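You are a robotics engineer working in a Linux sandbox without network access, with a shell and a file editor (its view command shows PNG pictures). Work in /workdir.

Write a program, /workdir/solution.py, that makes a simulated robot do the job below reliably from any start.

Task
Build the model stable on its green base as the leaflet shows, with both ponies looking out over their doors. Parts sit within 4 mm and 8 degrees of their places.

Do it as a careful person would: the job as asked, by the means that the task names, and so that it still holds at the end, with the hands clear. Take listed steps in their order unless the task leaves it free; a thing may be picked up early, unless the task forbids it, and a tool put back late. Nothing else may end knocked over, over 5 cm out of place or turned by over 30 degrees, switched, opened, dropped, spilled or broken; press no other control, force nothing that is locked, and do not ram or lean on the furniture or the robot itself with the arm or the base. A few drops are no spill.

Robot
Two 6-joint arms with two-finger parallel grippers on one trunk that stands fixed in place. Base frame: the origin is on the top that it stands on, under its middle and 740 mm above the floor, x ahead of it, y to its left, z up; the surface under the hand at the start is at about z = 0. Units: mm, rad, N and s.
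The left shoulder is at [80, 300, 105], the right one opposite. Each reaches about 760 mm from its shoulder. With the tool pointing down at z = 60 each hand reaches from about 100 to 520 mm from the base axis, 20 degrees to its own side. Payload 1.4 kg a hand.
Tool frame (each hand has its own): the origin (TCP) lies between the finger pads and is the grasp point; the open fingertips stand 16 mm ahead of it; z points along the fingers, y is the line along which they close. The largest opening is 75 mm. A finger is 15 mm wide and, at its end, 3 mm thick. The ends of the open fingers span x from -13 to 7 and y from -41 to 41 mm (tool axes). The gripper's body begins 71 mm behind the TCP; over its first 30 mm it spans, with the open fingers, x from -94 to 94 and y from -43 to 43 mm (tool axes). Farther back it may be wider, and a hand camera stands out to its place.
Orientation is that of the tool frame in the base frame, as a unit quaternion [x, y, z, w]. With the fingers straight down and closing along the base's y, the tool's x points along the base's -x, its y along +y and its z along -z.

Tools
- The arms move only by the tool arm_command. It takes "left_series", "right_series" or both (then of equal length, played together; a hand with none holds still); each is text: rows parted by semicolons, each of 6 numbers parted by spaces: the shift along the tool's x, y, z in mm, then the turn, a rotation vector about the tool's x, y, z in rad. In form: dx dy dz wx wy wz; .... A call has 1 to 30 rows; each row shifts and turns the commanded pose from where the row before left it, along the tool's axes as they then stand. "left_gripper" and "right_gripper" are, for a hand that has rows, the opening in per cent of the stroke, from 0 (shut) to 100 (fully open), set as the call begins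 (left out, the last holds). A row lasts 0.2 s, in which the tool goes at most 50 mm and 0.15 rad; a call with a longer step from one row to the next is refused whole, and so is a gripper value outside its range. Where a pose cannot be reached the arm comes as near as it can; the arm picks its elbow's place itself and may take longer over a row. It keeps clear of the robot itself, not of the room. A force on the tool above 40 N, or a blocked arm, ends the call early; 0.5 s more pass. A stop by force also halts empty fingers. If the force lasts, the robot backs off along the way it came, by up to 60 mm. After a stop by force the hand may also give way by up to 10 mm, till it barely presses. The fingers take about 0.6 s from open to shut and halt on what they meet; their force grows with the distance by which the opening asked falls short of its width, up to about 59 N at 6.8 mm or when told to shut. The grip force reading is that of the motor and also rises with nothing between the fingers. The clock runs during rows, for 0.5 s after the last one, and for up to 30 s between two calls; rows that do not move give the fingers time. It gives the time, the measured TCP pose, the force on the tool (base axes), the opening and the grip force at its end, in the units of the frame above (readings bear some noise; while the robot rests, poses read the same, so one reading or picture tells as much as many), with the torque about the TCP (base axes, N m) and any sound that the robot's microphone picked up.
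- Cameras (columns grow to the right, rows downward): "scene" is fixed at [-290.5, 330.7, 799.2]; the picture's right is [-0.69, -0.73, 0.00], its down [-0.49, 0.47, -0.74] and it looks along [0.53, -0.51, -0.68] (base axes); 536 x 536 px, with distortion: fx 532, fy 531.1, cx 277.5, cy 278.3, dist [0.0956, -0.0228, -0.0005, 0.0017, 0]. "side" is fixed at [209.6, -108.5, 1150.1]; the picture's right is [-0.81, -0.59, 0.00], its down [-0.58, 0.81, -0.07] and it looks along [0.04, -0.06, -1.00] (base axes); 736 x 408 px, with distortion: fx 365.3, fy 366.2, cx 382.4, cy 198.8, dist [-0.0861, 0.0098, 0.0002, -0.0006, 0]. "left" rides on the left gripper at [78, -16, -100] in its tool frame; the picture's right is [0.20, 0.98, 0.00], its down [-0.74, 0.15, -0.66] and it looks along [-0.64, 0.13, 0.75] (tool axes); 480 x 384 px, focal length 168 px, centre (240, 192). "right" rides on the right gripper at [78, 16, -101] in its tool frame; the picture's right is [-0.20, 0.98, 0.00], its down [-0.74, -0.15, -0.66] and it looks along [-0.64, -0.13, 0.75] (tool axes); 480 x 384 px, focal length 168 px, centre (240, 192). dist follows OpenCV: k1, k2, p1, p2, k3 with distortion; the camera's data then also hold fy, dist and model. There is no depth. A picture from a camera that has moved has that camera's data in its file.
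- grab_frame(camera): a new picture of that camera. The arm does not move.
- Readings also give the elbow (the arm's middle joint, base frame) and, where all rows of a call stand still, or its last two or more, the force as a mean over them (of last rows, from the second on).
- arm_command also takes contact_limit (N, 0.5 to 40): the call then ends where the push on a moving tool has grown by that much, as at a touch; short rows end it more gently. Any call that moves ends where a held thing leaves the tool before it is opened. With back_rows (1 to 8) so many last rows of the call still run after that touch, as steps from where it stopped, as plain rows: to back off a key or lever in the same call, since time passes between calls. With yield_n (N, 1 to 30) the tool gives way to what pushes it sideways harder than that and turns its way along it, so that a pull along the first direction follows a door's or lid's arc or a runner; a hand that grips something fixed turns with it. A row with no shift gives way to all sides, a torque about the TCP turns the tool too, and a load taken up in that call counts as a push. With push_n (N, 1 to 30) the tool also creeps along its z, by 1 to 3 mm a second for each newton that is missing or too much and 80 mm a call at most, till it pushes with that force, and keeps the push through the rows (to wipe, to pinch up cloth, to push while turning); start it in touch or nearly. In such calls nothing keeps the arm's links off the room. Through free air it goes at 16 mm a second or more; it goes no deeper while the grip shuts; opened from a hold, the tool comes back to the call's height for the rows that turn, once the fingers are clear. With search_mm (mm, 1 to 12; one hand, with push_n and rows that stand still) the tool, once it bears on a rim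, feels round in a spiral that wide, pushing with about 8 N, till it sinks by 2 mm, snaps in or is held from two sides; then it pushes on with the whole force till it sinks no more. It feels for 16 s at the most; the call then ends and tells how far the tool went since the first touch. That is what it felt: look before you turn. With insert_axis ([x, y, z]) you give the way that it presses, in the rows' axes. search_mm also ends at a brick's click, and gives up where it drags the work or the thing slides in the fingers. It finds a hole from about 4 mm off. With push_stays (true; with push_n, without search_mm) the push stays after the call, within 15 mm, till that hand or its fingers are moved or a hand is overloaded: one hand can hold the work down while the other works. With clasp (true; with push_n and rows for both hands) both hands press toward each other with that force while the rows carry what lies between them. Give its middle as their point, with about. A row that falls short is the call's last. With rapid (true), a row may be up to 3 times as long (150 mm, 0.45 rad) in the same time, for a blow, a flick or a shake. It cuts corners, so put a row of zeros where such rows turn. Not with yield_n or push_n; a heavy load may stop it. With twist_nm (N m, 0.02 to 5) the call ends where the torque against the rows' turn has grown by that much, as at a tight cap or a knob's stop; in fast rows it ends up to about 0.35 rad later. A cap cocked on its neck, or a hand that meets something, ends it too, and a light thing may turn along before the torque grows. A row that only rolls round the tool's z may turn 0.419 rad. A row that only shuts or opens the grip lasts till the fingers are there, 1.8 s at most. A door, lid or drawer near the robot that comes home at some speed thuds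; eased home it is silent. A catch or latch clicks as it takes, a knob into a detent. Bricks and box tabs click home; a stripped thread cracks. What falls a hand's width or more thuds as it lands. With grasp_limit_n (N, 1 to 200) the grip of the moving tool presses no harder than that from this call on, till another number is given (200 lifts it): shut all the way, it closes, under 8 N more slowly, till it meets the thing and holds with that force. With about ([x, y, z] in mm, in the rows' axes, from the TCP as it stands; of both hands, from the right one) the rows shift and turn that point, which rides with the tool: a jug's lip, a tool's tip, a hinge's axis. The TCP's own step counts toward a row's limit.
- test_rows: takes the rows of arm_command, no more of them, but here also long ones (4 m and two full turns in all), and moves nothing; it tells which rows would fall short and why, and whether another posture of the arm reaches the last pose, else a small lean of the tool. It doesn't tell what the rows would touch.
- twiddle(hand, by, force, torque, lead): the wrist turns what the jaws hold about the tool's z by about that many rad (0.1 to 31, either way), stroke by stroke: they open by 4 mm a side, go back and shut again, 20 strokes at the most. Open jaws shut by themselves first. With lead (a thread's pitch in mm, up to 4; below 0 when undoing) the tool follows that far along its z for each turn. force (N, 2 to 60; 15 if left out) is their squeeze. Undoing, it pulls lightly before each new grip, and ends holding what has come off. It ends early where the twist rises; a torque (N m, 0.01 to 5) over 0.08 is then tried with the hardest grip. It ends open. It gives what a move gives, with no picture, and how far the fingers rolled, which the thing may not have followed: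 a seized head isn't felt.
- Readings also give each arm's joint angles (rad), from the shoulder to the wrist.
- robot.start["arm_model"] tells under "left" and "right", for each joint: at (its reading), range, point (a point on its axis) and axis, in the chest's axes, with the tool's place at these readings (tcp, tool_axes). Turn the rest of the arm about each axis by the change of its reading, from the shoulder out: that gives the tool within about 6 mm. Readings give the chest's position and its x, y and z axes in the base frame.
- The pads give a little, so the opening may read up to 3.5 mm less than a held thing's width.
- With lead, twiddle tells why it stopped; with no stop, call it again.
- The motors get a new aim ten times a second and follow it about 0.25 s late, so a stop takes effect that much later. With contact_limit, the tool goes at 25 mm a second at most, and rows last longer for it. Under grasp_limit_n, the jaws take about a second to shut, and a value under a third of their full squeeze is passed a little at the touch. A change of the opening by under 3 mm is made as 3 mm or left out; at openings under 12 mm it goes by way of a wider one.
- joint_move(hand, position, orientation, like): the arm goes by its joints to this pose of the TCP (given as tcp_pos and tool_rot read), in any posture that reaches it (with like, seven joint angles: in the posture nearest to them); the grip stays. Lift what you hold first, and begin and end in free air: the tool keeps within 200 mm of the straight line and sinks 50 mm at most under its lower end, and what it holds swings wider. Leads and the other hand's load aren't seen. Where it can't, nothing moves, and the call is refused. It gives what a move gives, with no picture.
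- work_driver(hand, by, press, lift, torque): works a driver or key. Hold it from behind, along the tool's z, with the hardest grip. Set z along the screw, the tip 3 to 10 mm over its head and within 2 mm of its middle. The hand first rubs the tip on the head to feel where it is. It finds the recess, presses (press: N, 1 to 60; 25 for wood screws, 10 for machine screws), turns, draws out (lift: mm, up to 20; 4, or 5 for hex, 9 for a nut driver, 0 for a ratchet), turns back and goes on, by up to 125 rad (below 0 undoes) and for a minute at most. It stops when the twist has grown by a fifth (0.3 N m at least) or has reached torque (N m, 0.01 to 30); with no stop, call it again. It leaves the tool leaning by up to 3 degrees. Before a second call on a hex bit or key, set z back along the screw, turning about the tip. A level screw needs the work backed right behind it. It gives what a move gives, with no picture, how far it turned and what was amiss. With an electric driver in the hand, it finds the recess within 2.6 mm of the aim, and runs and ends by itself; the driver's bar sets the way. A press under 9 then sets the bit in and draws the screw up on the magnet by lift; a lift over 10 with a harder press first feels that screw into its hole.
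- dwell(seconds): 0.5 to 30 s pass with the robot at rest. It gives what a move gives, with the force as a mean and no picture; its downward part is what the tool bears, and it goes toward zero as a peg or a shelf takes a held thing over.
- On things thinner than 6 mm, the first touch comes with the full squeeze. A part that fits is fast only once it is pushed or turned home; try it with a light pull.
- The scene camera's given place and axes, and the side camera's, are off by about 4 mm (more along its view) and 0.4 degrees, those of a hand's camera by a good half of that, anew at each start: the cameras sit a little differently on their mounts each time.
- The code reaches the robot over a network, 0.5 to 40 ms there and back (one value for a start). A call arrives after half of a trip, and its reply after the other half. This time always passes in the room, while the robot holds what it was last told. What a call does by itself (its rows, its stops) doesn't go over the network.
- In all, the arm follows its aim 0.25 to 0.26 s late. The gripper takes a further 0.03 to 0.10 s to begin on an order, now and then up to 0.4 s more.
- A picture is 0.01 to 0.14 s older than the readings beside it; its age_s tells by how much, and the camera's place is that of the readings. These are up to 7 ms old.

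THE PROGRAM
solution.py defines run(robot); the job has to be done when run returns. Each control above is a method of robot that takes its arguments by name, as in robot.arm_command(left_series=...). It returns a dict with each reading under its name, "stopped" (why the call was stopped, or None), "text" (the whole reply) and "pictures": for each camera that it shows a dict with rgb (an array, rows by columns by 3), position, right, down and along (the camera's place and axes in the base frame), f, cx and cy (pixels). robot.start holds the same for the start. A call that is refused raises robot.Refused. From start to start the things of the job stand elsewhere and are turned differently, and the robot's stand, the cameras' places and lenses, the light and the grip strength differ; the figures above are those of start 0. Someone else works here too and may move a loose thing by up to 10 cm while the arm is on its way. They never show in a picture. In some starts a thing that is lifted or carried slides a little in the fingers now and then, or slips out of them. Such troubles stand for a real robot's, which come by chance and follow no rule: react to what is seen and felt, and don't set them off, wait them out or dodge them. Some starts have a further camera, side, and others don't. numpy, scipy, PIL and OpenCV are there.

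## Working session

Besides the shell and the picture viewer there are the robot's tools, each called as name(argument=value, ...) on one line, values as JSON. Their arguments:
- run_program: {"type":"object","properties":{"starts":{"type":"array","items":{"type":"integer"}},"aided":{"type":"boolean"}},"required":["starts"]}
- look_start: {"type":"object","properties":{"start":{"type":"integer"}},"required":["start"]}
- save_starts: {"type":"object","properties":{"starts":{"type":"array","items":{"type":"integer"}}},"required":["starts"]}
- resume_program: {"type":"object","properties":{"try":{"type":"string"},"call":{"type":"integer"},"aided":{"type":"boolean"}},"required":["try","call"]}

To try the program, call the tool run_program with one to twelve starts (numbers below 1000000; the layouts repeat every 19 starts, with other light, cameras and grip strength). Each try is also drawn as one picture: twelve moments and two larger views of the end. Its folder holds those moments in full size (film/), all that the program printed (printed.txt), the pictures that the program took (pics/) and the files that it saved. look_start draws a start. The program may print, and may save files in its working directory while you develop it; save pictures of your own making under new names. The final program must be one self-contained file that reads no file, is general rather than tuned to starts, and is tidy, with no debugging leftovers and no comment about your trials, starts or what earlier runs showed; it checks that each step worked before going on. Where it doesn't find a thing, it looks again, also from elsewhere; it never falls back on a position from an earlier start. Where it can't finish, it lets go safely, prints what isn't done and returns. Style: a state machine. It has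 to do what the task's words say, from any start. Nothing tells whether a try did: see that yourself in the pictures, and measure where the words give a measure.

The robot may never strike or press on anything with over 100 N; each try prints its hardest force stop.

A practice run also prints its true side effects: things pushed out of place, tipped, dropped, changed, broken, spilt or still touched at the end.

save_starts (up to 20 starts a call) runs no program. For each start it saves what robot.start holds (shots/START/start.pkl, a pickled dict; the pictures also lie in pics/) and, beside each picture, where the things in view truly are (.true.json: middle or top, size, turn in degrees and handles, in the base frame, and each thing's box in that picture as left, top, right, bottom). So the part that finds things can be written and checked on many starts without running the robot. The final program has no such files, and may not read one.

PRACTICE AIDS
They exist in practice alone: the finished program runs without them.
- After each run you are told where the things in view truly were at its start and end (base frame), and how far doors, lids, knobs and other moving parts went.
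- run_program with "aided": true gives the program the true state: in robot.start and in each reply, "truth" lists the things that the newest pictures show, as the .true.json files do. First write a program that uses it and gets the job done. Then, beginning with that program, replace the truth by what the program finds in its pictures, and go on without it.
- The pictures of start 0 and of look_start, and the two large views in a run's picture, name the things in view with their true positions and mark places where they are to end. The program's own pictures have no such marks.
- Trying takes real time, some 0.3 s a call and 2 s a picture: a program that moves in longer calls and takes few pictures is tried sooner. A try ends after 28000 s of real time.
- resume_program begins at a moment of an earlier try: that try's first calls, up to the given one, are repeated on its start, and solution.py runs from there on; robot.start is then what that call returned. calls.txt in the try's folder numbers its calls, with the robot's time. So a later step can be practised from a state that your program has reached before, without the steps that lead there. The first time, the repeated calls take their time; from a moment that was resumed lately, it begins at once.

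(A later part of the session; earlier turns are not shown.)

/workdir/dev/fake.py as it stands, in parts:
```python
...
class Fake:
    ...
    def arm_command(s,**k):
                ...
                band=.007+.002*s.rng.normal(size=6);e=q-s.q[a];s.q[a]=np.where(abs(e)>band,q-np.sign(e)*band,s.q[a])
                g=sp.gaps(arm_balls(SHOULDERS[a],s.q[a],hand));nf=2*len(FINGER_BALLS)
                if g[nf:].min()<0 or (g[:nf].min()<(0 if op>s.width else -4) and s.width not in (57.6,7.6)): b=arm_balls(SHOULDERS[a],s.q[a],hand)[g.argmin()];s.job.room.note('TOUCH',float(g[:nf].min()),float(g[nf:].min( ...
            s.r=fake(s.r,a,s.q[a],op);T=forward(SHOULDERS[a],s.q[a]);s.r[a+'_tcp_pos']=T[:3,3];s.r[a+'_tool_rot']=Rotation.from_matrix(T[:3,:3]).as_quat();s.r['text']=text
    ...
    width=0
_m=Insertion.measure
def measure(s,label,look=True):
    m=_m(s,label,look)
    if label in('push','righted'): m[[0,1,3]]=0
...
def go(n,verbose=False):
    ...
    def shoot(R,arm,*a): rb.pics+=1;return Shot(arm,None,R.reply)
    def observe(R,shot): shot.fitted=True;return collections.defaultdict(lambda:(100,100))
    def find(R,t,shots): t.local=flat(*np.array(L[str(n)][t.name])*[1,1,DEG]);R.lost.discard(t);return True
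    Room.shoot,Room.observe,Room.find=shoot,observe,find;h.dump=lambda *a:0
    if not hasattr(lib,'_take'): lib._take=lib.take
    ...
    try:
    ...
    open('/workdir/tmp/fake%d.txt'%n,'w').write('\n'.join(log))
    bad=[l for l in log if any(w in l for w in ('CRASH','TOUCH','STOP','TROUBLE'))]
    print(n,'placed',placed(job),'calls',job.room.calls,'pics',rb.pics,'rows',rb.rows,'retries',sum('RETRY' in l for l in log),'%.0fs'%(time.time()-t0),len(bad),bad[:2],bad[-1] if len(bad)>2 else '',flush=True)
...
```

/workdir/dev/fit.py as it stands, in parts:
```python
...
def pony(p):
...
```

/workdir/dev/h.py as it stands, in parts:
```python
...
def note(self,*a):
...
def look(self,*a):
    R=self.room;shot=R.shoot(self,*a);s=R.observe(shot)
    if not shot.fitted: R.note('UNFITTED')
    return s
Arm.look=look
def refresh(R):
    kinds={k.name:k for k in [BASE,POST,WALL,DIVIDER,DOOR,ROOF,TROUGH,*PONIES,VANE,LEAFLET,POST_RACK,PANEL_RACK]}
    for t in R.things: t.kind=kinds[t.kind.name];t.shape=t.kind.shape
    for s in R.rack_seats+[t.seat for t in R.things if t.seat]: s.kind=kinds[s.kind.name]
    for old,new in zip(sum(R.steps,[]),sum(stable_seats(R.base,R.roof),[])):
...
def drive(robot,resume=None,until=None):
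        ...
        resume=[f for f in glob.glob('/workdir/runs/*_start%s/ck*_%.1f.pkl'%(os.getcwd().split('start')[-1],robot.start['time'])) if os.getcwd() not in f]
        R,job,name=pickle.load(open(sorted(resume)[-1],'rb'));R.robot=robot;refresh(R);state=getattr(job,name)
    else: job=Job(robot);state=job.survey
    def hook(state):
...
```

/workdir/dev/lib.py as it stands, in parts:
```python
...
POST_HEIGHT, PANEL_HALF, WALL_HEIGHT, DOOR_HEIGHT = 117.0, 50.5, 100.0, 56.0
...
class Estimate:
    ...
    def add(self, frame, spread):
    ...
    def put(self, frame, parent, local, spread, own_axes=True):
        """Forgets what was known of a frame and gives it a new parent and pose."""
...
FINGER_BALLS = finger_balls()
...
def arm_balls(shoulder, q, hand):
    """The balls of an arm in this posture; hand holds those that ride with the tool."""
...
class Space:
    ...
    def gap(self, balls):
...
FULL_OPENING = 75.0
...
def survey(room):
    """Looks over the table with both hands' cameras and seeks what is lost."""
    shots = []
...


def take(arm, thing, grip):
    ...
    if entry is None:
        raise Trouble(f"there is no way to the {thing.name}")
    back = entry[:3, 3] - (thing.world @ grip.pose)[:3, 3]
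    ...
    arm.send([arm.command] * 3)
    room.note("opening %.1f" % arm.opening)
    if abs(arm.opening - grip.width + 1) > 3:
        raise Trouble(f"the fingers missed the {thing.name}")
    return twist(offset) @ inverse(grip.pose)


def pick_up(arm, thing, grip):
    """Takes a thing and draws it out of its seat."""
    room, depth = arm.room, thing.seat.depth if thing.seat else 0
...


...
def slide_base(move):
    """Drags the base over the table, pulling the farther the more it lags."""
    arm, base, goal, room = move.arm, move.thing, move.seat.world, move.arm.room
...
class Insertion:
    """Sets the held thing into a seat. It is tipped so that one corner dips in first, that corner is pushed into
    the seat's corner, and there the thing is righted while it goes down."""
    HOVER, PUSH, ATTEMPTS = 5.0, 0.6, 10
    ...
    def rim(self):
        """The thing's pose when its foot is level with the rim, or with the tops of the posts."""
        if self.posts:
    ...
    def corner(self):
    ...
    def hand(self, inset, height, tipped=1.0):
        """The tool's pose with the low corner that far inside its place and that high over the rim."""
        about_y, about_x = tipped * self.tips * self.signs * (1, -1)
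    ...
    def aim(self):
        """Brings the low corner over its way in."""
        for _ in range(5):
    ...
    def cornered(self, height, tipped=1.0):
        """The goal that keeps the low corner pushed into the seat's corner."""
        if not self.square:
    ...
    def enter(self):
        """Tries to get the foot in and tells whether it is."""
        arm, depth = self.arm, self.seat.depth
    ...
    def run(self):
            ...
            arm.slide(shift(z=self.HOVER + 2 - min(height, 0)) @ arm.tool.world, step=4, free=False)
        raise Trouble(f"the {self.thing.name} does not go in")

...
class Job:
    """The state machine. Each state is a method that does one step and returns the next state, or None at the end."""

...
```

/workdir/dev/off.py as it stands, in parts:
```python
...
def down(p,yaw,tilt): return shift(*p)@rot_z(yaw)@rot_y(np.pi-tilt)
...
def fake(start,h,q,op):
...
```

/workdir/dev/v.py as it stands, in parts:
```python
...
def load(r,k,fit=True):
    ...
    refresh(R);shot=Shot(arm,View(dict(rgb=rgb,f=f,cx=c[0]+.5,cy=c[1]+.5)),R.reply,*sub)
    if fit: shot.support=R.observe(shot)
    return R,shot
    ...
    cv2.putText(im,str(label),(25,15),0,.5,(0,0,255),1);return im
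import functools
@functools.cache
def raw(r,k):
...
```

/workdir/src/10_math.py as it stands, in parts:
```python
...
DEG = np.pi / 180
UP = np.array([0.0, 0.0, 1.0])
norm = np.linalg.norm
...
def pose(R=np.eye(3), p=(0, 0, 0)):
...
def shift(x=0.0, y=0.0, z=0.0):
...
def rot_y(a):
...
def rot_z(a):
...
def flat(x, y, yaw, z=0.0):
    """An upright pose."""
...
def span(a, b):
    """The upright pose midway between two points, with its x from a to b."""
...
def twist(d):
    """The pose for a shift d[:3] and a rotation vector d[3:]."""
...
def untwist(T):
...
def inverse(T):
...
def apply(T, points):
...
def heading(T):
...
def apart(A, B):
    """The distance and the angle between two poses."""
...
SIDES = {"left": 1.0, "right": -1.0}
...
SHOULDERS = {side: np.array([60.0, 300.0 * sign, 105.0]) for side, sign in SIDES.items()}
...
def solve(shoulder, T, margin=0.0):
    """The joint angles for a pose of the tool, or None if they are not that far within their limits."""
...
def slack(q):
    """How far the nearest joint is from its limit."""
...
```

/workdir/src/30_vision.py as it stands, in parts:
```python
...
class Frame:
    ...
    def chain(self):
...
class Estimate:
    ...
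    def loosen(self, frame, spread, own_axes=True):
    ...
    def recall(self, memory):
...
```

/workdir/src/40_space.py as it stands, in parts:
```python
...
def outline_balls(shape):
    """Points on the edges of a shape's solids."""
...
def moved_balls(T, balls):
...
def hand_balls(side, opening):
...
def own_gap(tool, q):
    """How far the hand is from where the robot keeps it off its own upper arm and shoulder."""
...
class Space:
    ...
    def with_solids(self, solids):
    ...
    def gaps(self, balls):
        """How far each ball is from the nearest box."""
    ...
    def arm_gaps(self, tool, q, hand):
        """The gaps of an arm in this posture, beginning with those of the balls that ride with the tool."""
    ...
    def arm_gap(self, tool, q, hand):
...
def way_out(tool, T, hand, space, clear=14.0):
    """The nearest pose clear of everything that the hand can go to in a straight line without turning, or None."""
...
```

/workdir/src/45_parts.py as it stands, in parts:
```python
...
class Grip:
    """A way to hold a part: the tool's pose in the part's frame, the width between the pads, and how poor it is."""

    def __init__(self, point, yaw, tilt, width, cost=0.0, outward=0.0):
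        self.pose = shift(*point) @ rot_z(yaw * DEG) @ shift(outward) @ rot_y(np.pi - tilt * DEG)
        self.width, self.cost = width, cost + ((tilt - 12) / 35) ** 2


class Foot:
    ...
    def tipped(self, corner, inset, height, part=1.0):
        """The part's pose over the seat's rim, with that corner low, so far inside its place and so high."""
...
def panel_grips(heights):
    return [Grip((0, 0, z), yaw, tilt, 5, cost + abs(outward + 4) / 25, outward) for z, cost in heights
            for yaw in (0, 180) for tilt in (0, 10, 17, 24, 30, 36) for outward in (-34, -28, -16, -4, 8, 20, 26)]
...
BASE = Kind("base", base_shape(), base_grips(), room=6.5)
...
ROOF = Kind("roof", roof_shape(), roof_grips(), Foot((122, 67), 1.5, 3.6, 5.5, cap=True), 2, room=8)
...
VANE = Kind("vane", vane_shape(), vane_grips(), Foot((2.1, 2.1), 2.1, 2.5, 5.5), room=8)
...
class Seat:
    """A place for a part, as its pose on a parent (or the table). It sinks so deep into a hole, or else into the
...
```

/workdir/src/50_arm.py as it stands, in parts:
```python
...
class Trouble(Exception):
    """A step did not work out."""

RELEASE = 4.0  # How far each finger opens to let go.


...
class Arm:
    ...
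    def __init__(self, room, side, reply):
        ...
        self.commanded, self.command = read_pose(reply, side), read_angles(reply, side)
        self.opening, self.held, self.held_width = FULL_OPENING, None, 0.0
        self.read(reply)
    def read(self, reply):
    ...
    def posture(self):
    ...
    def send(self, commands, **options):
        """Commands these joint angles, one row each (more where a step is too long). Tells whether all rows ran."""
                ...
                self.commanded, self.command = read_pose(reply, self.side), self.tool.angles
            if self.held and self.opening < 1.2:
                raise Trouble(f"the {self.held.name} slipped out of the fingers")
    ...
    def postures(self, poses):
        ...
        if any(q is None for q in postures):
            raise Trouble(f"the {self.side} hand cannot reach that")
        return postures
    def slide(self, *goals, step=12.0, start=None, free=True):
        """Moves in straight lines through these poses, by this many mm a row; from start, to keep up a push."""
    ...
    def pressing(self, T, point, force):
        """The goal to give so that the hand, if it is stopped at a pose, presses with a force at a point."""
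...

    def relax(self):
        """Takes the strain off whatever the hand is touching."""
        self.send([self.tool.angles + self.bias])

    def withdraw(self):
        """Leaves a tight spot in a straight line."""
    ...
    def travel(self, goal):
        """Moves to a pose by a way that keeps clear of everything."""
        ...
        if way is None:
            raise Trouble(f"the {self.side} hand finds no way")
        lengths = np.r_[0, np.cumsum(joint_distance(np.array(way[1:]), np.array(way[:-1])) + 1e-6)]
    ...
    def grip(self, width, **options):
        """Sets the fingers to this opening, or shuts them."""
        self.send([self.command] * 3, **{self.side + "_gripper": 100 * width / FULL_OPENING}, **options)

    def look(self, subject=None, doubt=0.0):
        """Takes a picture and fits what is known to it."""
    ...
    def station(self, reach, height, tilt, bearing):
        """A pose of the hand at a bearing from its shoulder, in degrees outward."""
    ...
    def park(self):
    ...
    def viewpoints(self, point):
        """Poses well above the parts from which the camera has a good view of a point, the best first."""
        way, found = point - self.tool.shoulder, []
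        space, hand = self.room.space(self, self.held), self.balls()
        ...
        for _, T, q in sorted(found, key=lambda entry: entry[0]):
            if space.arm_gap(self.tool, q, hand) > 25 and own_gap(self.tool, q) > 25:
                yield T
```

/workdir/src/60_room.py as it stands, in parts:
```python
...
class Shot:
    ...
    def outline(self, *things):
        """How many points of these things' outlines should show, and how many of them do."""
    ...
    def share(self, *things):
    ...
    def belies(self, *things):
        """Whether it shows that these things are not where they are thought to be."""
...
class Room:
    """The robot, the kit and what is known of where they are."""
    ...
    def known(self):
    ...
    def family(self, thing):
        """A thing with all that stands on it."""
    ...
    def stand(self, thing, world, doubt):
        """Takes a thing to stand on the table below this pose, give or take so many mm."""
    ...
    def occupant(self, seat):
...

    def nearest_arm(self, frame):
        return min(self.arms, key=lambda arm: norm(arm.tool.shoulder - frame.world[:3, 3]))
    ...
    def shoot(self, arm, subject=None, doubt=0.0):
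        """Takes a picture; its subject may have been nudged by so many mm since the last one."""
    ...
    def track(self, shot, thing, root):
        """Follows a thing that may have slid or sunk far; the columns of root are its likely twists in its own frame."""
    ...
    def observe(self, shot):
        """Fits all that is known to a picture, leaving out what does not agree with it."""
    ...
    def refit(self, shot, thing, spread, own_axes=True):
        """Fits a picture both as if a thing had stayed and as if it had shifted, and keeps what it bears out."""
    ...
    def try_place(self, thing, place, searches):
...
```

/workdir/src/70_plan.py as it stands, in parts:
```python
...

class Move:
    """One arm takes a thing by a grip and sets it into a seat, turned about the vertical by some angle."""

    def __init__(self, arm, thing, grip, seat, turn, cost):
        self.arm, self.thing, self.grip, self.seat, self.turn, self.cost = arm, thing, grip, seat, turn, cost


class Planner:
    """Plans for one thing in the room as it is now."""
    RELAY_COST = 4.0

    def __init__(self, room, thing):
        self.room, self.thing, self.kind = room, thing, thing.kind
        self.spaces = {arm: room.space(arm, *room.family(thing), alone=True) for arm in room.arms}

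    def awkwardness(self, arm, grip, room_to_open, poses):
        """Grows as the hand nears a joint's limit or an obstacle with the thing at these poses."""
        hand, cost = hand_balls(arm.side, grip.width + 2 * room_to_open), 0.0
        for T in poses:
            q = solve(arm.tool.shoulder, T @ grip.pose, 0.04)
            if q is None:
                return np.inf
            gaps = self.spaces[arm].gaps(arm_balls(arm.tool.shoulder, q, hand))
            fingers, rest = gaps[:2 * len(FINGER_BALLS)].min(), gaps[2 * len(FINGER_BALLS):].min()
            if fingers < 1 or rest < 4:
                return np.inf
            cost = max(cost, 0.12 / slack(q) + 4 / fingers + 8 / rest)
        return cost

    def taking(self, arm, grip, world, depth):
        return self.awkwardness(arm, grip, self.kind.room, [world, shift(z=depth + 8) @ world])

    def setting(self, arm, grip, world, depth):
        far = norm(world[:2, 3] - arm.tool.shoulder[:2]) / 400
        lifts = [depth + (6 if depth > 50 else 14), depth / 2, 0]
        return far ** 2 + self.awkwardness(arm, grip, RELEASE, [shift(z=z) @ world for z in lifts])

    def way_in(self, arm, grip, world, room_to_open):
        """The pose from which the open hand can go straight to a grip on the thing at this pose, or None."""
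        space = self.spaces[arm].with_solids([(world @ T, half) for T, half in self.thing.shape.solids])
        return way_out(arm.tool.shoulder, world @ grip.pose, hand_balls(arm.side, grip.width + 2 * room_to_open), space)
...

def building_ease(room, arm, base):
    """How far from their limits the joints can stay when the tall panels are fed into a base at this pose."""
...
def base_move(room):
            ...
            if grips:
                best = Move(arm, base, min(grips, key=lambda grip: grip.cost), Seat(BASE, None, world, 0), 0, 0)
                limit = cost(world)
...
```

```bash
cd /workdir; python - <<'E'
s=open('src/45_parts.py').read()
s=s.replace('''    def __init__(self, point, yaw, tilt, width, cost=0.0, outward=0.0):
        self.pose = shift(*point) @ rot_z(yaw * DEG) @ shift(outward) @ rot_y(np.pi - tilt * DEG)
        self.width, self.cost = width, cost + ((tilt - 12) / 35) ** 2
''','''    def __init__(self, tool, width, cost=0.0):
        self.pose, self.width, self.cost = tool, width, cost


def grip_at(point, yaw, tilt, width, cost=0.0, outward=0.0):
    """A grip from above; the angles are in degrees."""
    tool = shift(*point) @ rot_z(yaw * DEG) @ shift(outward) @ rot_y(np.pi - tilt * DEG)
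    return Grip(tool, width, cost + ((tilt - 12) / 35) ** 2)
''')
s=s.replace("return [Grip(","return [grip_at(")
open('src/45_parts.py','w').write(s)

s=open('src/70_plan.py').read()
a=s.index('class Move:');b=s.index('def building_ease')
s=s[:a]+'''class Move:
    """One arm takes a thing by a grip and sets it into a seat, turned about the vertical and with one corner first."""

    def __init__(self, arm, thing, grip, seat, turn=0.0, cost=0.0, corner=(0, 0)):
        self.arm, self.thing, self.grip, self.seat = arm, thing, grip, seat
        self.turn, self.cost, self.corner = turn, cost, corner


class Planner:
    """Plans for one thing in the room as it is now. It is less choosy once the thing is in a hand."""
    RELAY_COST = 4.0

    def __init__(self, room, thing):
        self.room, self.thing, self.kind = room, thing, thing.kind
        self.spaces = {arm: room.space(arm, *room.family(thing), alone=True) for arm in room.arms}
        self.least = (0.015, -1, 0.5) if isinstance(thing.parent, Tool) else (0.045, 1.2, 4)

    def awkwardness(self, arm, grip, room_to_open, poses):
        """Grows as the hand nears a joint's limit or an obstacle with the thing at these poses."""
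        hand, cost = hand_balls(arm.side, grip.width + 2 * room_to_open), 0.0
        for T in poses:
            q = solve(arm.tool.shoulder, T @ grip.pose, self.least[0])
            if q is None:
                return np.inf
            fingers, rest = map(min, np.split(self.spaces[arm].arm_gaps(arm.tool, q, hand), [2 * len(FINGER_BALLS)]))
            if fingers < self.least[1] or rest < self.least[2]:
                return np.inf
            cost = max(cost, 0.12 / slack(q) + 4 / max(fingers, 0.5) + 8 / rest)
        return cost

    def taking(self, arm, grip, world, depth):
        likeness = sum(np.exp(-apart(grip.pose, failed.grip.pose)[1] / 0.3) for failed in self.thing.failures
                       if failed.arm is arm)
        return grip.cost + likeness + self.awkwardness(arm, grip, self.kind.room, [world, shift(z=depth + 8) @ world])

    def setting(self, arm, grip, world, depth):
        far = norm(world[:2, 3] - arm.tool.shoulder[:2]) / 400
        lifts = [depth + (6 if depth > 50 else 14), depth / 2, self.kind.drop * (depth > 50)]
        return far ** 2 + self.awkwardness(arm, grip, RELEASE, [shift(z=z) @ world for z in lifts])

    def feeding(self, move, corner):
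        """How awkward it is to feed the thing into its seat with this corner first."""
        foot, rim = self.kind.foot, move.seat.world @ rot_z(move.turn) @ shift(z=move.seat.depth)
        poses = [rim @ foot.tipped(corner, inset, height) for inset, height in (
            (foot.inset, 10), (foot.inset, -foot.dip), (-2, -foot.dip))]
        nearside = np.dot(corner, move.grip.pose[:2, 0])
        failures = sum(failed.seat is move.seat and failed.corner == corner for failed in self.thing.failures)
        return self.awkwardness(move.arm, move.grip, 0, poses) + 0.3 * (1 + nearside) + 2 * failures

    def way_in(self, arm, grip, world, room_to_open):
        """The pose from which the open hand can go straight to a grip on the thing at this pose, or None."""
        space = self.spaces[arm].with_solids([(world @ T, half) for T, half in self.thing.shape.solids])
        return way_out(arm.tool, world @ grip.pose, hand_balls(arm.side, grip.width + 2 * room_to_open), space)

    def moves(self, arm, grip, seat, cost):
        turns = 2 * np.pi * np.arange(self.kind.turns) / self.kind.turns
        return [Move(arm, self.thing, grip, seat, turn, cost + self.setting(arm, grip, seat.world @ rot_z(turn), seat.depth))
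                for turn in turns]

    def best_of(self, moves, world=None, limit=np.inf):
        """The best of some moves (from a pose, if the thing is yet to be taken) that can be carried out, or None."""
        best = None
        for move in sorted(moves, key=lambda move: move.cost):
            if move.cost >= limit - 0.3:
                break
            if move.seat.depth:
                extra, move.corner = min((self.feeding(move, corner), corner) for corner in self.kind.foot.corners)
                move.cost += 0.4 * extra
            end = shift(z=self.kind.drop * bool(move.seat.between)) @ move.seat.world @ rot_z(move.turn)
            if (move.cost < limit and self.way_in(move.arm, move.grip, end, RELEASE) is not None
                    and (world is None or self.way_in(move.arm, move.grip, world, self.kind.room) is not None)):
                best, limit = move, move.cost
        return best

    def best_move(self, world, depth, seat, limit=np.inf):
        """The best move from a pose into a seat, or None."""
        moves = []
        for arm, grip in itertools.product(self.room.arms, self.kind.grips):
            cost = self.taking(arm, grip, world, depth)
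            if cost < limit:
                moves += self.moves(arm, grip, seat, cost)
        return self.best_of(moves, world, limit)

    def onward(self, arm, seats):
        """The best move into one of these seats for the thing as it lies in the hand, or None."""
        grip = Grip(inverse(self.thing.local), arm.held_width)
        return self.best_of([move for seat in seats for move in self.moves(arm, grip, seat, 0)])

    def resting_places(self, seat):
        """Free seats of the racks and, for what can stand there, free places on the table on the way to a seat."""
        room, random = self.room, self.room.estimate.random
        places = [Seat(self.kind, other.parent, other.local, other.depth) for other in room.rack_seats
                  if other.kind.foot is self.kind.foot]
        if self.kind is VANE:
            return [Seat(VANE, hole.parent, hole.local @ rot_z(angle * DEG), hole.depth)
                    for hole in places for angle in range(0, 360, 15)]
        if places:
            return [place for place in places if all(apart(place.world, thing.world)[0] > 10 or thing.seat is None
                                                     for thing in room.things)]
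        balls, space = outline_balls(self.thing.shape), room.space(None, self.thing, table=False)
        for _ in range(600):
            part = random.random()
            spot = part * self.thing.world[:2, 3] + (1 - part) * seat.world[:2, 3] + random.normal(size=2) * 80
            world = flat(*spot, random.uniform(-np.pi, np.pi))
            if len(places) < 30 and 150 < spot[0] < 500 and space.gap(moved_balls(world, balls)) > 20:
                places.append(Seat(self.kind, None, world, 0))
        return places

    def next_move(self, seat):
        """The move that brings the thing into a seat, or else to a place from which it can be brought there."""
        thing = self.thing
        depth = thing.seat.depth if thing.seat else 0
        best = self.best_move(thing.world, depth, seat)
        limit = np.inf if best is None else best.cost - self.RELAY_COST
        if limit > 4:
            for place in self.resting_places(seat):
                second = self.best_move(place.world, place.depth, seat, limit)
                first = second and self.best_move(thing.world, depth, place, 2 * (limit - second.cost))
                if first:
                    best, limit = first, second.cost + first.cost / 2
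        return best


'''+s[b:]
s=s.replace("Seat(BASE, None, world, 0), 0, 0)","Seat(BASE, None, world, 0))")
open('src/70_plan.py','w').write(s)
E
cat > src/80_handling.py <<'E'
# ---------------------------------------------------------------- looking for things

def survey(room):
    """Looks over the table with both hands' cameras and seeks what is lost."""
    shots = []
    for arm in room.arms:
        if arm.tool.world[2, 3] < 150 and not room.known():
            reach, bearing = norm((arm.tool.world[:3, 3] - arm.tool.shoulder)[:2]), arm.posture[0] * SIDES[arm.side] / DEG
            arm.slide(arm.station(reach, 180, 15, bearing), arm.station(200, 185, 9, bearing), step=20)
            arm.grip(30)
        room.use(arm)
        jitter = room.estimate.random.uniform(-12, 12) * bool(room.known())
        for reach, height, tilt, bearings in ((200, 185, 9, (-45, -5, 35, 72)), (220, 268, 28, (-40, 10, 60))):
            for bearing in bearings:
                with contextlib.suppress(NoWay):
                    arm.travel(arm.station(reach, height, tilt, bearing + jitter))
                    shots.append(room.shoot(arm))
        arm.park()
    for thing in room.loose * 2:
        if thing in room.lost and room.find(thing, shots) and thing in (room.panel_rack, room.roof, room.leaflet):
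            for shot in shots:
                room.observe(shot)
    for shot in shots:
        room.observe(shot)
    room.read(room.reply)


def inspect(room, thing):
    """Has a close look at a thing. If it is not where it was thought to be, seeks it, also from elsewhere."""
    arm, whole, shots = room.use(room.nearest_arm(thing)), thing.chain()[-1], []
    for viewpoint in itertools.islice(arm.viewpoints(apply(thing.world, thing.shape.corners.mean(0))), 3):
        arm.travel(viewpoint)
        shots.append(shot := room.shoot(arm, thing, 3))
        room.refit(shot, whole, 12 * room.ON_TABLE)
        room.note("inspect", thing, *shot.outline(thing), *shot.outline(*room.family(whole)))
        if thing in room.ponies:
            room.tell_head_from_tail(thing, shots)
        if thing.parent is room.panel_rack:
            for panel in room.family(room.panel_rack):
                if panel is not room.panel_rack and shot.share(panel) < 0.6 and shot.outline(panel)[0] > 20:
                    room.refit(shot, panel, (0.5, 0.5, 0, 0.07, 0, 0.005))
        if shot.share(*room.family(whole)) > 0.45:
            return
    room.note("SEEK", whole)
    room.lost.add(whole)
    if not room.find(whole, shots):
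        raise Trouble(f"the {whole.name} is not where it was")


# ---------------------------------------------------------------- handling parts

def take(arm, thing, grip):
    """Goes to a thing with open fingers, looking as it goes, and shuts them on it. Tells its pose in the hand."""
    room, kind = arm.room, thing.kind
    arm.withdraw()
    arm.grip(grip.width + 2 * kind.room)
    entry = Planner(room, thing).way_in(arm, grip, thing.world, kind.room)
    if entry is None:
        raise Trouble(f"there is no way to the {thing.name}")
    back = entry[:3, 3] - (thing.world @ grip.pose)[:3, 3]
    arm.travel(entry)
    shot = arm.look(thing, 1.5)
    for part in (1, 0.5, 0, 0):
        if shot.belies(*room.family(thing.chain()[-1])):
            raise Trouble(f"the {thing.name} is not where it was")
        arm.slide(pose(p=part * back) @ thing.world @ grip.pose, step=8)
        shot = arm.look(thing, 0.3)
        miss = untwist(inverse(arm.tool.world) @ thing.world @ grip.pose)
        room.note("take", thing, inverse(thing.world @ grip.pose) @ pose(p=-part * back) @ arm.tool.world, *shot.outline(thing), *shot.outline(*room.family(thing.chain()[-1])))
        if not part and norm(miss[:3]) < 3:
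            break
    if norm(miss[:3]) > 5:
        raise Trouble(f"the fingers do not get to the {thing.name}")
    arm.grip(0, grasp_limit_n=kind.force)
    arm.send([arm.command] * 3)
    room.note("opening %.1f" % arm.opening)
    if abs(arm.opening - grip.width + 1) > 3:
        raise Trouble(f"the fingers missed the {thing.name}")
    return twist(miss * (1, 0, 1, 0, 1, 0)) @ inverse(grip.pose)


def pick_up(move):
    """Takes a thing and draws it out of its seat."""
    arm, thing, room = move.arm, move.thing, move.arm.room
    out, source = pose(p=(10 + (thing.seat.depth if thing.seat else 0)) * thing.world[:3, 2]), thing.parent
    in_hand = take(arm, thing, move.grip)
    room.estimate.put(thing, arm.tool, in_hand, (1, 0.4, 1, 0.015, 0.02, 0.015), own_axes=False)
    arm.held, arm.held_width, thing.seat = thing, move.grip.width, None
    arm.slide(out @ arm.tool.world, step=5, free=False)
    shot = arm.look(source, 1)
    room.note("in hand", thing, thing.local @ move.grip.pose, *shot.outline(thing), "opening %.1f" % arm.opening)


def slide_base(move):
    """Drags the base over the table, pulling the farther the more it lags."""
    arm, base, goal, room = move.arm, move.thing, move.seat.world, move.arm.room
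    take(arm, base, move.grip)
    aim = arm.tool.world
    for _ in range(3):
        held, start, aim = inverse(arm.tool.world) @ base.world, aim, goal @ inverse(base.world) @ aim
        arm.slide(aim, start=start, step=6, free=False)
        room.stand(base, arm.tool.world @ held, 4)
        arm.look(base)
        room.note("drag", base, inverse(goal) @ base.world)
        distance, angle = apart(base.world, goal)
        if distance < 5 and angle < 2 * DEG:
            break
    arm.release()
    arm.withdraw()
    arm.look(base, 3)


def let_go(move):
    """Opens the fingers, which leaves the thing in its seat."""
    arm, thing, seat, room = move.arm, move.thing, move.seat, move.arm.room
    arm.release()
    if seat.parent is None:
        room.stand(thing, thing.world, 2)
    else:
        thing.seat = seat
        room.estimate.put(thing, seat.parent, seat.local, np.zeros(6))
    arm.withdraw()


def sits_well(arm, thing):
    """Looks whether a thing sits in its seat."""
    room, seat = arm.room, thing.seat
    room.estimate.put(thing, seat.parent, seat.local, (1, 1, 1, 0.02, 0.02, 0.02))
    shot = arm.look(thing, 1)
    room.track(shot, thing, np.diag([1, 1, 2 + thing.kind.drop / 3, 0, 0, 0]))
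    room.refit(shot, thing, (2, 2, 3, 0.05, 0.05, 0.05))
    room.note("left", thing, inverse(seat.world) @ thing.world, *shot.outline(thing))
    distance, angle = apart(seat.world, thing.world)
    if distance > 3 or angle > 6 * DEG or shot.belies(thing):
        return False
    if thing.kind is not ROOF:
        room.estimate.put(thing, seat.parent, seat.local, (0.3, 0.3, 0.1, 0.003, 0.003, 0.01))
    return True


class Insertion:
    """Sets the held thing into a seat. It is tipped so that one corner dips in first, that corner is pushed into
    the seat's corner, and there the thing is righted while it goes down."""
    HOVER, PUSH, ATTEMPTS = 5.0, 0.6, 5

    def __init__(self, move):
        self.arm, self.room, self.thing, self.seat, self.turn = move.arm, move.arm.room, move.thing, move.seat, move.turn
        self.foot, self.signs = self.thing.kind.foot, np.array(move.corner)
        self.corner, self.square = np.r_[self.signs * self.foot.half, 0], self.signs.all()
        self.inset, self.dip = self.foot.inset, self.foot.dip
        self.posts = [self.room.occupant(socket) for socket in self.seat.between]

    @property
    def rim(self):
        """The thing's pose when its foot is level with the rim, or with the tops of the posts."""
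        if self.posts:
            return span(*(apply(post.world, POST_HEIGHT * UP) for post in self.posts)) @ rot_z(self.turn)
        return self.seat.world @ rot_z(self.turn) @ shift(z=self.seat.depth)

    def hand(self, inset, height, tipped=1.0):
        """The tool's pose with the low corner that far inside its place and that high over the rim."""
        return self.rim @ self.foot.tipped(self.signs, inset, height, tipped) @ inverse(self.thing.local)

    def miss(self):
        """How far the low corner is inside its place along x and y, how high it is, and how far the other end is off
        to the side."""
        relative, inward = inverse(self.rim) @ self.thing.world, np.where(self.signs, -self.foot.sense * self.signs, 1)
        x, y, z = (apply(relative, self.corner) - self.corner) * np.r_[inward, 1]
        return x, y, z, apply(relative, -self.corner)[1] + self.corner[1]

    def measure(self, label):
        self.arm.look(self.seat.parent, 0.5)
        self.room.note(label, np.array(self.miss()), untwist(inverse(self.rim) @ self.thing.world)[3:] / DEG)
        return self.miss()

    def check_hold(self):
        """Looks whether the thing has slid in the fingers, and whether its seat is still there."""
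        room, parent = self.room, self.seat.parent
        for post in self.posts:
            room.estimate.loosen(post, (0, 0, 0, 0.008, 0.008, 0))
        if parent is room.roof:
            room.estimate.loosen(room.roof, (1, 1, 0.5, 0.005, 0.005, 0.005))
        shot = room.shoot(self.arm, parent, 2)
        room.refit(shot, self.thing, (4, 0.2, 4, 0.005, 0.08, 0.005), own_axes=False)
        room.note("hold", self.thing.local, *shot.outline(self.thing), *shot.outline(*room.family(parent)))
        if shot.belies(*room.family(parent)):
            raise Trouble(f"the {parent.name} is not where it was")

    def aim(self):
        """Brings the low corner over its way in."""
        for _ in range(5):
            self.arm.slide(self.hand(self.inset, self.HOVER), step=4)
            x, y, z, aside = self.measure("hover")
            x, y = (x, y) - self.inset * abs(self.signs)
            if self.square:
                good = max(abs(x), abs(y)) < 2
            else:
                good = max(abs(x) / 2, abs(y), abs(aside)) < 0.8 or not self.seat.depth
            if good and abs(z - self.HOVER) < 2.5:
                break

    def cornered(self, height, tipped=1.0):
        """The goal that keeps the low corner pushed into the seat's corner."""
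        if not self.square:
            return self.hand(-2.5, height, tipped)
        force = self.rim[:3, :2] @ self.signs * self.foot.sense * self.PUSH
        return self.arm.pressing(self.hand(0, height, tipped), apply(self.rim, self.corner), force)

    def enter(self):
        """Tries to get the foot in and tells whether it is."""
        arm, depth = self.arm, self.seat.depth
        arm.slide(self.hand(self.inset, -self.dip), step=3, free=False)
        self.measure("dip")
        arm.slide(self.hand(0, -self.dip), last := self.cornered(-self.dip), step=2, free=False)
        x, y, z, _ = self.measure("push")
        if self.square and min(x, y) < -4 + self.foot.sense:
            self.dip += 1.2
            return False
        if z > 0.5:
            return False
        deep = min(depth + 2.5, 10)
        arm.slide(self.cornered(-min(self.dip + 3 * self.square + 1, deep)), self.cornered(-deep, 0),
                  step=3, start=last, free=False)
        x, y, z, aside = self.measure("righted")
        middle = (inverse(self.rim) @ self.thing.world)[2, 3]
        if depth < 6:
            return middle < -1.2 and max(abs(x), abs(y), abs(aside)) < 0.8 - 0.6 * middle
        return max(z, 2 * middle - z) < -4

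    def lower(self):
        """Takes the thing down to where it is let go, easing it where it sticks. Tells whether it got there."""
        self.posts, guided = [], bool(self.seat.between)
        bottom = -self.seat.depth + (self.thing.kind.drop if guided else 0) - 1
        for height in [*np.arange(-40, bottom + 5, -35), bottom]:
            for _ in range(3):
                self.arm.slide(self.hand(0, height, 0), step=5, free=False)
                z = self.measure("lower")[2]
                if z < height + 5:
                    break
                self.room.note("STICKS")
                self.arm.slide(self.hand(0, z + 3, 0), step=4, free=False)
            else:
                return guided and z < -50
        return True

    def lift(self):
        height = max(-self.miss()[2], 0) + self.HOVER + 2
        self.arm.slide(shift(z=height) @ self.arm.tool.world, step=4, free=False)

    def run(self):
        self.room.note("signs", self.signs)
        heights = self.HOVER + np.array([5, 1] if self.posts else [15, 10, 5, 1])
        starts = [self.hand(self.inset, height) for height in heights]
        self.arm.travel(next((T for T in starts if solve(self.arm.tool.shoulder, T, 0.01) is not None), starts[-1]))
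        for _ in range(self.ATTEMPTS):
            self.check_hold()
            self.aim()
            if (not self.seat.depth or self.enter()) and self.lower():
                return
            self.room.note("RETRY")
            self.posts = [self.room.occupant(socket) for socket in self.seat.between]
            self.lift()
        raise Trouble(f"the {self.thing.name} does not go in")
E
cat > src/90_job.py <<'E'
# ---------------------------------------------------------------- the job

class Job:
    """The state machine. Each state is a method that does one step and returns the next state, or None at the end."""
    PATIENCE = 8

    def __init__(self, robot):
        self.room = Room(robot)
        self.goal = self.thing = self.move = None
        self.arranged, self.troubles, self.setbacks = False, [], 0

    def run(self):
        state = self.survey
        while state:
            state = self.step(state)

    def step(self, state):
        try:
            return state()
        except Trouble as trouble:
            self.room.note("TROUBLE", trouble)
            self.troubles.append(str(trouble))
            if state == self.give_up:
                return self.report
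            return self.recover if len(self.troubles) < self.PATIENCE else self.give_up

    @property
    def carrier(self):
        return next((arm for arm in self.room.arms if arm.held), None)

    def survey(self):
        """Finds all that is lost."""
        room = self.room
        survey(room)
        needed = room.lost - {room.leaflet}
        if needed:
            raise Trouble("not found: " + ", ".join(sorted(thing.name for thing in needed)))
        return self.onward()

    def onward(self):
        if not self.arranged:
            return self.arrange
        return self.place if self.carrier else self.plan if self.goal else self.choose

    def arrange(self):
        """Slides the base to where there is room to build on it."""
        inspect(self.room, self.room.base)
        self.move = base_move(self.room) if len(self.troubles) < 4 else None
        if self.move:
            self.room.use(self.move.arm)
            slide_base(self.move)
        self.arranged = True
        return self.choose

    def choose(self):
        """Takes up the next place of the leaflet's steps, the farthest first, and a part for it."""
        room = self.room
        shoulder = room.nearest_arm(room.base).tool.shoulder
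        free = next(filter(None, map(room.vacant, room.steps)), None)
        if free is None:
            return self.finish
        self.goal, self.troubles = max(free, key=lambda seat: norm(seat.world[:3, 3] - shoulder)), []
        spare = [thing for thing in room.things if thing.kind is self.goal.kind and room.base not in thing.chain()]
        self.thing = min(spare, key=lambda thing: norm(thing.world[:3, 3] - shoulder))
        return self.plan

    def plan(self):
        self.move = None
        inspect(self.room, self.thing)
        self.move = move = Planner(self.room, self.thing).next_move(self.goal)
        if move is None:
            raise Trouble(f"no hand can bring the {self.thing.name} to its place")
        self.room.note("=====", self.thing, self.goal.local[:2, 3], move.arm.side, move.seat is self.goal, inverse(move.grip.pose), move.cost)
        return self.pick

    def pick(self):
        self.room.use(self.move.arm)
        self.setbacks = 0
        pick_up(self.move)
        return self.place

    def place(self):
        """Sets the part in. If it keeps failing with this hold, sets it aside to be taken anew."""
        arm, planner = self.room.use(self.carrier), Planner(self.room, self.thing)
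        move = planner.onward(arm, [self.move.seat] * (self.setbacks < 2))
        move = move or planner.onward(arm, planner.resting_places(self.goal))
        if move is None:
            raise Trouble(f"there is no place for the {self.thing.name}")
        if move.seat is not self.move.seat:
            self.room.note("ASIDE")
        self.move = move
        Insertion(move).run()
        let_go(move)
        return self.check

    def check(self):
        """Makes sure that the part sits in its seat, with a second look from elsewhere if it does not seem to."""
        arm, thing, seat = self.move.arm, self.thing, self.move.seat
        if seat.parent is not None and not sits_well(arm, thing):
            for viewpoint in itertools.islice(arm.viewpoints(apply(seat.world, thing.shape.corners.mean(0))), 1):
                arm.travel(viewpoint)
            if not sits_well(arm, thing):
                thing.seat = Seat(thing.kind, seat.parent, thing.local, seat.depth, seat.between)
                raise Trouble(f"the {thing.name} does not sit well")
        return self.choose if seat is self.goal else self.plan

    def recover(self):
        """Frees the hands from whatever they touch and looks again."""
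        room, move = self.room, self.move
        if move:
            move.thing.failures.append(move)
        self.setbacks += 1
        for arm in room.arms:
            if arm.held and arm.opening < EMPTY:
                room.lose(arm.held)
                arm.held = None
            if arm.shut and not arm.held:
                arm.release()
            arm.withdraw()
        if room.lost - {room.leaflet}:
            return self.survey
        if self.carrier and move.seat.parent:
            inspect(room, move.seat.parent, self.carrier)
        return self.onward()

    def give_up(self):
        """Sets down what is held and clears the hands."""
        room, arm = self.room, self.carrier
        if arm and arm.opening > EMPTY:
            arm.withdraw()
            planner = Planner(room, arm.held)
            move = planner.onward(arm, planner.resting_places(self.goal))
            with contextlib.suppress(Trouble):
                if move:
                    Insertion(move).run()
                    let_go(move)
        for arm in room.arms:
            if arm.shut:
                arm.release()
        return self.finish

    def finish(self):
        with contextlib.suppress(Trouble):
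            self.room.use(None)
        return self.report

    def report(self):
        missing = [seat.kind.name for step in self.room.steps for seat in self.room.vacant(step)]
        print(f"Not in place: {', '.join(missing)} ({self.troubles[-1]})." if missing else "The stable is built.")


def run(robot):
    Job(robot).run()
E
python - <<'E'
s=open('/workdir/src/80_handling.py').read()
s=s.replace('''def inspect(room, thing):''','''def inspect(room, thing, arm=None):''').replace("room.use(room.nearest_arm(thing)), thing","room.use(arm or room.nearest_arm(thing)), thing")
open('/workdir/src/80_handling.py','w').write(s)
s=open('/workdir/src/10_math.py').read()
s=s.replace("import functools\n","import contextlib\nimport functools\n")
open('/workdir/src/10_math.py','w').write(s)
s=open('/workdir/src/50_arm.py').read()
s=s.replace('''RELEASE = 4.0  # How far each finger opens to let go.
''','''class NoWay(Trouble):
    """A hand cannot get somewhere, and has not moved."""


RELEASE = 4.0  # How far each finger opens to let go.
EMPTY = 1.2  # Shut fingers with a smaller opening hold nothing.
''')
s=s.replace("self.opening < 1.2","self.opening < EMPTY")
s=s.replace('raise Trouble(f"the {self.side} hand cannot reach that")','raise NoWay(f"the {self.side} hand cannot reach that")').replace('raise Trouble(f"the {self.side} hand finds no way")','raise NoWay(f"the {self.side} hand finds no way")')
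s=s.replace("self.opening, self.held, self.held_width = FULL_OPENING, None, 0.0","self.opening, self.shut, self.held, self.held_width = FULL_OPENING, False, None, 0.0")
s=s.replace('''    def relax(self):
        """Takes the strain off whatever the hand is touching."""
        self.send([self.tool.angles + self.bias])
''','''    def release(self):
        """Takes the strain off whatever the fingers hold, and opens them a little."""
        width = self.held_width if self.held else self.opening + 1
        self.send([self.tool.angles + self.bias])
        self.held = None
        self.grip(min(width + 2 * RELEASE, FULL_OPENING))
''')
s=s.replace('''        """Sets the fingers to this opening, or shuts them."""
''','''        """Sets the fingers to this opening, or shuts them."""
        self.shut = not width
''')
s=s.replace('''the best first."""
        way, found = point - self.tool.shoulder, []''','''the best first."""
        way, found, given = point - self.tool.shoulder, [], []''')
s=s.replace('''            if space.arm_gap(self.tool, q, hand) > 25 and own_gap(self.tool, q) > 25:
                yield T''','''            if (all(apart(T, other)[0] > 50 for other in given) and space.arm_gap(self.tool, q, hand) > 25
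                    and own_gap(self.tool, q) > 25):
                given.append(T)
                yield T''')
open('/workdir/src/50_arm.py','w').write(s)
s=open('/workdir/src/60_room.py').read()
s=s.replace('''    def nearest_arm(self, frame):''','''    def vacant(self, seats):
        return [seat for seat in seats if self.occupant(seat) is None]

    def lose(self, thing):
        """Takes a thing to be somewhere on the table."""
        self.stand(thing, thing.world, 0)
        self.lost.add(thing)
        if thing not in self.loose:
            self.loose.append(thing)

    def use(self, arm):
        """Gets the other arm out of this one's way."""
        for other in self.arms:
            if other is not arm:
                other.park()
        return arm

    def nearest_arm(self, frame):''')
s+='''
    def tell_head_from_tail(self, pony, shots):
        """Turns a pony round if these pictures show it that way."""
        place = np.array([*pony.world[:2, 3], heading(pony.world)])
        self.lost.add(pony)
        searches = self.searches(pony, shots)
        self.lost.remove(pony)
        kept, turned = (self.try_place(pony, place + (0, 0, turn), searches) for turn in (0, np.pi))
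        self.note("head", pony, float(kept[0]), float(turned[0]))
        if turned[0] > kept[0]:
            self.estimate.recall(turned[2])
        self.observe(shots[-1])
'''
open('/workdir/src/60_room.py','w').write(s)
s=open('/workdir/dev/h.py').read()
s=s.replace("shot=R.shoot(self,*a);s=R.observe(shot)\n    if not shot.fitted: R.note('UNFITTED')\n    return s","shot=R.shoot(self,*a);R.observe(shot)\n    if not shot.fitted: R.note('UNFITTED')\n    return shot")
s=s.replace("    for t in R.things: t.kind=kinds[t.kind.name];t.shape=t.kind.shape\n","    for t in R.things: t.kind=kinds[t.kind.name];t.shape=t.kind.shape;vars(t).setdefault('failures',[])\n    for a in R.arms: vars(a).setdefault('shut',bool(a.held))\n")
s=s.replace("R.robot=robot;refresh(R);state=getattr(job,name)","R.robot=robot;refresh(R);state=getattr(job,name)\n        for k,v in dict(arranged=True,troubles=[],setbacks=0,thing=job.move and job.move.thing).items(): vars(job).setdefault(k,v)")
open('/workdir/dev/h.py','w').write(s)
s=open('/workdir/dev/v.py').read()
s=s.replace("shot.support=R.observe(shot)","R.observe(shot)")
open('/workdir/dev/v.py','w').write(s)
s=open('/workdir/dev/fake.py').read()
s=s.replace("g=sp.gaps(arm_balls(SHOULDERS[a],s.q[a],hand))","g=sp.arm_gaps(A.tool,s.q[a],hand)").replace("b=arm_balls(SHOULDERS[a],s.q[a],hand)[g.argmin()];","b=(g.argmin(),len(g));")
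s=s.replace('''_m=Insertion.measure
def measure(s,label,look=True):
    m=_m(s,label,look)''','''_m=Insertion.measure
def measure(s,label):
    m=np.array(_m(s,label))''')
s=s.replace("shot.fitted=True;return collections.defaultdict(lambda:(100,100))","shot.fitted=True;shot.support={t:(100,100) for t in R.things}")
s=s.replace("h.dump=lambda *a:0","h.dump=Room.track=Room.tell_head_from_tail=lambda *a:0")
s=s.replace("('CRASH','TOUCH','STOP','TROUBLE')","('CRASH','TOUCH','STOP','TROUBLE','ASIDE')")
open('/workdir/dev/fake.py','w').write(s)
E
python build.py; (./r dev/fake.py 0,1,2,3,4,5,6,7,8 > tmp/o1.txt 2>&1 & ./r dev/fake.py 9,10,11,12,13,14,16,17,18 > tmp/o2.txt 2>&1; wait); cut -c1-420 tmp/o1.txt tmp/o2.txt
```

```text
Not in place: brown pony, grey pony, post, post, post, post, post, post, divider, wall, wall, wall, wall, door, door, roof, vane (no hand can bring the grey pony to its place).
0 placed 1 calls 59 pics 42 rows 482 retries 0 13s 11 ['48 TOUCH -0.50 76.03 (np.int64(2), 112)', '48 TOUCH -0.50 76.03 (np.int64(2), 112)'] 58 TROUBLE no hand can bring the grey pony to its place
The stable is built.
1 placed 18 calls 516 pics 328 rows 4109 retries 0 25s 66 ['50 TOUCH -0.50 31.20 (np.int64(34), 112)', '50 TOUCH -0.50 31.20 (np.int64(34), 112)'] 513 TOUCH -0.50 42.04 (np.int64(37), 112)
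Not in place: trough, brown pony, grey pony, post, post, post, post, post, post, divider, wall, wall, wall, wall, door, door, roof, vane (no hand can bring the trough to its place).
2 placed 0 calls 41 pics 29 rows 421 retries 0 16s 8 ['33 TROUBLE no hand can bring the trough to its place', '34 TROUBLE no hand can bring the trough to its place'] 40 TROUBLE no hand can bring the trough to its place
The stable is built.
3 placed 18 calls 530 pics 339 rows 4158 retries 0 21s 69 ['48 TOUCH -0.50 72.30 (np.int64(2), 112)', '48 TOUCH -0.50 72.30 (np.int64(2), 112)'] 527 TOUCH -0.50 43.92 (np.int64(4), 112)
The stable is built.
4 placed 18 calls 416 pics 272 rows 3252 retries 0 16s 55 ['48 TOUCH -0.50 74.79 (np.int64(0), 112)', '48 TOUCH -0.50 74.79 (np.int64(0), 112)'] 413 TOUCH -0.50 40.12 (np.int64(3), 112)
The stable is built.
5 placed 18 calls 413 pics 276 rows 3068 retries 0 16s 54 ['51 TOUCH -0.50 70.09 (np.int64(37), 112)', '51 TOUCH -0.50 70.09 (np.int64(37), 112)'] 410 TOUCH -0.50 39.40 (np.int64(41), 112)
The stable is built.
6 placed 18 calls 516 pics 329 rows 4156 retries 0 23s 66 ['48 TOUCH -0.50 49.21 (np.int64(3), 112)', '48 TOUCH -0.50 49.21 (np.int64(3), 112)'] 513 TOUCH -0.50 42.50 (np.int64(3), 112)
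The stable is built.
7 placed 18 calls 429 pics 280 rows 3371 retries 0 15s 54 ['48 TOUCH -0.50 71.90 (np.int64(3), 112)', '48 TOUCH -0.50 71.90 (np.int64(3), 112)'] 426 TOUCH -0.50 41.19 (np.int64(7), 112)
The stable is built.
8 placed 18 calls 437 pics 287 rows 3258 retries 0 20s 57 ['51 TOUCH -0.50 77.11 (np.int64(36), 112)', '51 TOUCH -0.50 77.11 (np.int64(36), 112)'] 434 TOUCH -0.50 41.11 (np.int64(3), 112)
Not in place: vane (no hand can bring the vane to its place).
9 placed 17 calls 432 pics 280 rows 3425 retries 0 18s 63 ['49 TOUCH -0.50 40.72 (np.int64(0), 112)', '49 TOUCH -0.50 40.72 (np.int64(0), 112)'] 431 TROUBLE no hand can bring the vane to its place
The stable is built.
10 placed 18 calls 473 pics 302 rows 3851 retries 0 22s 60 ['49 TOUCH -0.50 60.92 (np.int64(5), 112)', '49 TOUCH -0.50 60.92 (np.int64(5), 112)'] 470 TOUCH -0.50 42.78 (np.int64(5), 112)
Not in place: vane (no hand can bring the vane to its place).
11 placed 17 calls 481 pics 305 rows 3920 retries 0 23s 68 ['49 TOUCH -0.50 51.82 (np.int64(3), 112)', '49 TOUCH -0.50 51.82 (np.int64(3), 112)'] 480 TROUBLE no hand can bring the vane to its place
The stable is built.
12 placed 18 calls 464 pics 297 rows 3701 retries 0 18s 61 ['48 TOUCH -0.50 75.50 (np.int64(5), 112)', '48 TOUCH -0.50 75.50 (np.int64(5), 112)'] 460 TOUCH -0.50 40.03 (np.int64(41), 112)
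The stable is built.
13 placed 18 calls 520 pics 331 rows 4098 retries 0 23s 72 ['49 TOUCH -0.50 35.36 (np.int64(2), 112)', '49 TOUCH -0.50 35.36 (np.int64(2), 112)'] 517 TOUCH -0.50 42.62 (np.int64(37), 112)
The stable is built.
14 placed 18 calls 450 pics 297 rows 3409 retries 0 18s 60 ['48 TOUCH -0.50 74.76 (np.int64(34), 112)', '48 TOUCH -0.50 74.76 (np.int64(34), 112)'] 447 TOUCH -0.50 40.04 (np.int64(34), 112)
The stable is built.
16 placed 18 calls 488 pics 308 rows 3912 retries 0 20s 63 ['49 TOUCH -0.50 63.26 (np.int64(4), 112)', '49 TOUCH -0.50 63.26 (np.int64(4), 112)'] 485 TOUCH -0.50 43.77 (np.int64(41), 112)
The stable is built.
17 placed 18 calls 495 pics 318 rows 3716 retries 0 24s 68 ['47 TOUCH -0.50 54.49 (np.int64(37), 112)', '47 TOUCH -0.50 54.49 (np.int64(37), 112)'] 492 TOUCH -0.50 41.55 (np.int64(4), 112)
Not in place: grey pony, post, post, post, post, post, post, divider, wall, wall, wall, wall, door, door, roof, vane (no hand can bring the grey pony to its place).
18 placed 2 calls 85 pics 55 rows 823 retries 0 15s 15 ['50 TOUCH -0.50 45.21 (np.int64(1), 112)', '50 TOUCH -0.50 45.21 (np.int64(1), 112)'] 84 TROUBLE no hand can bring the grey pony to its place
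```

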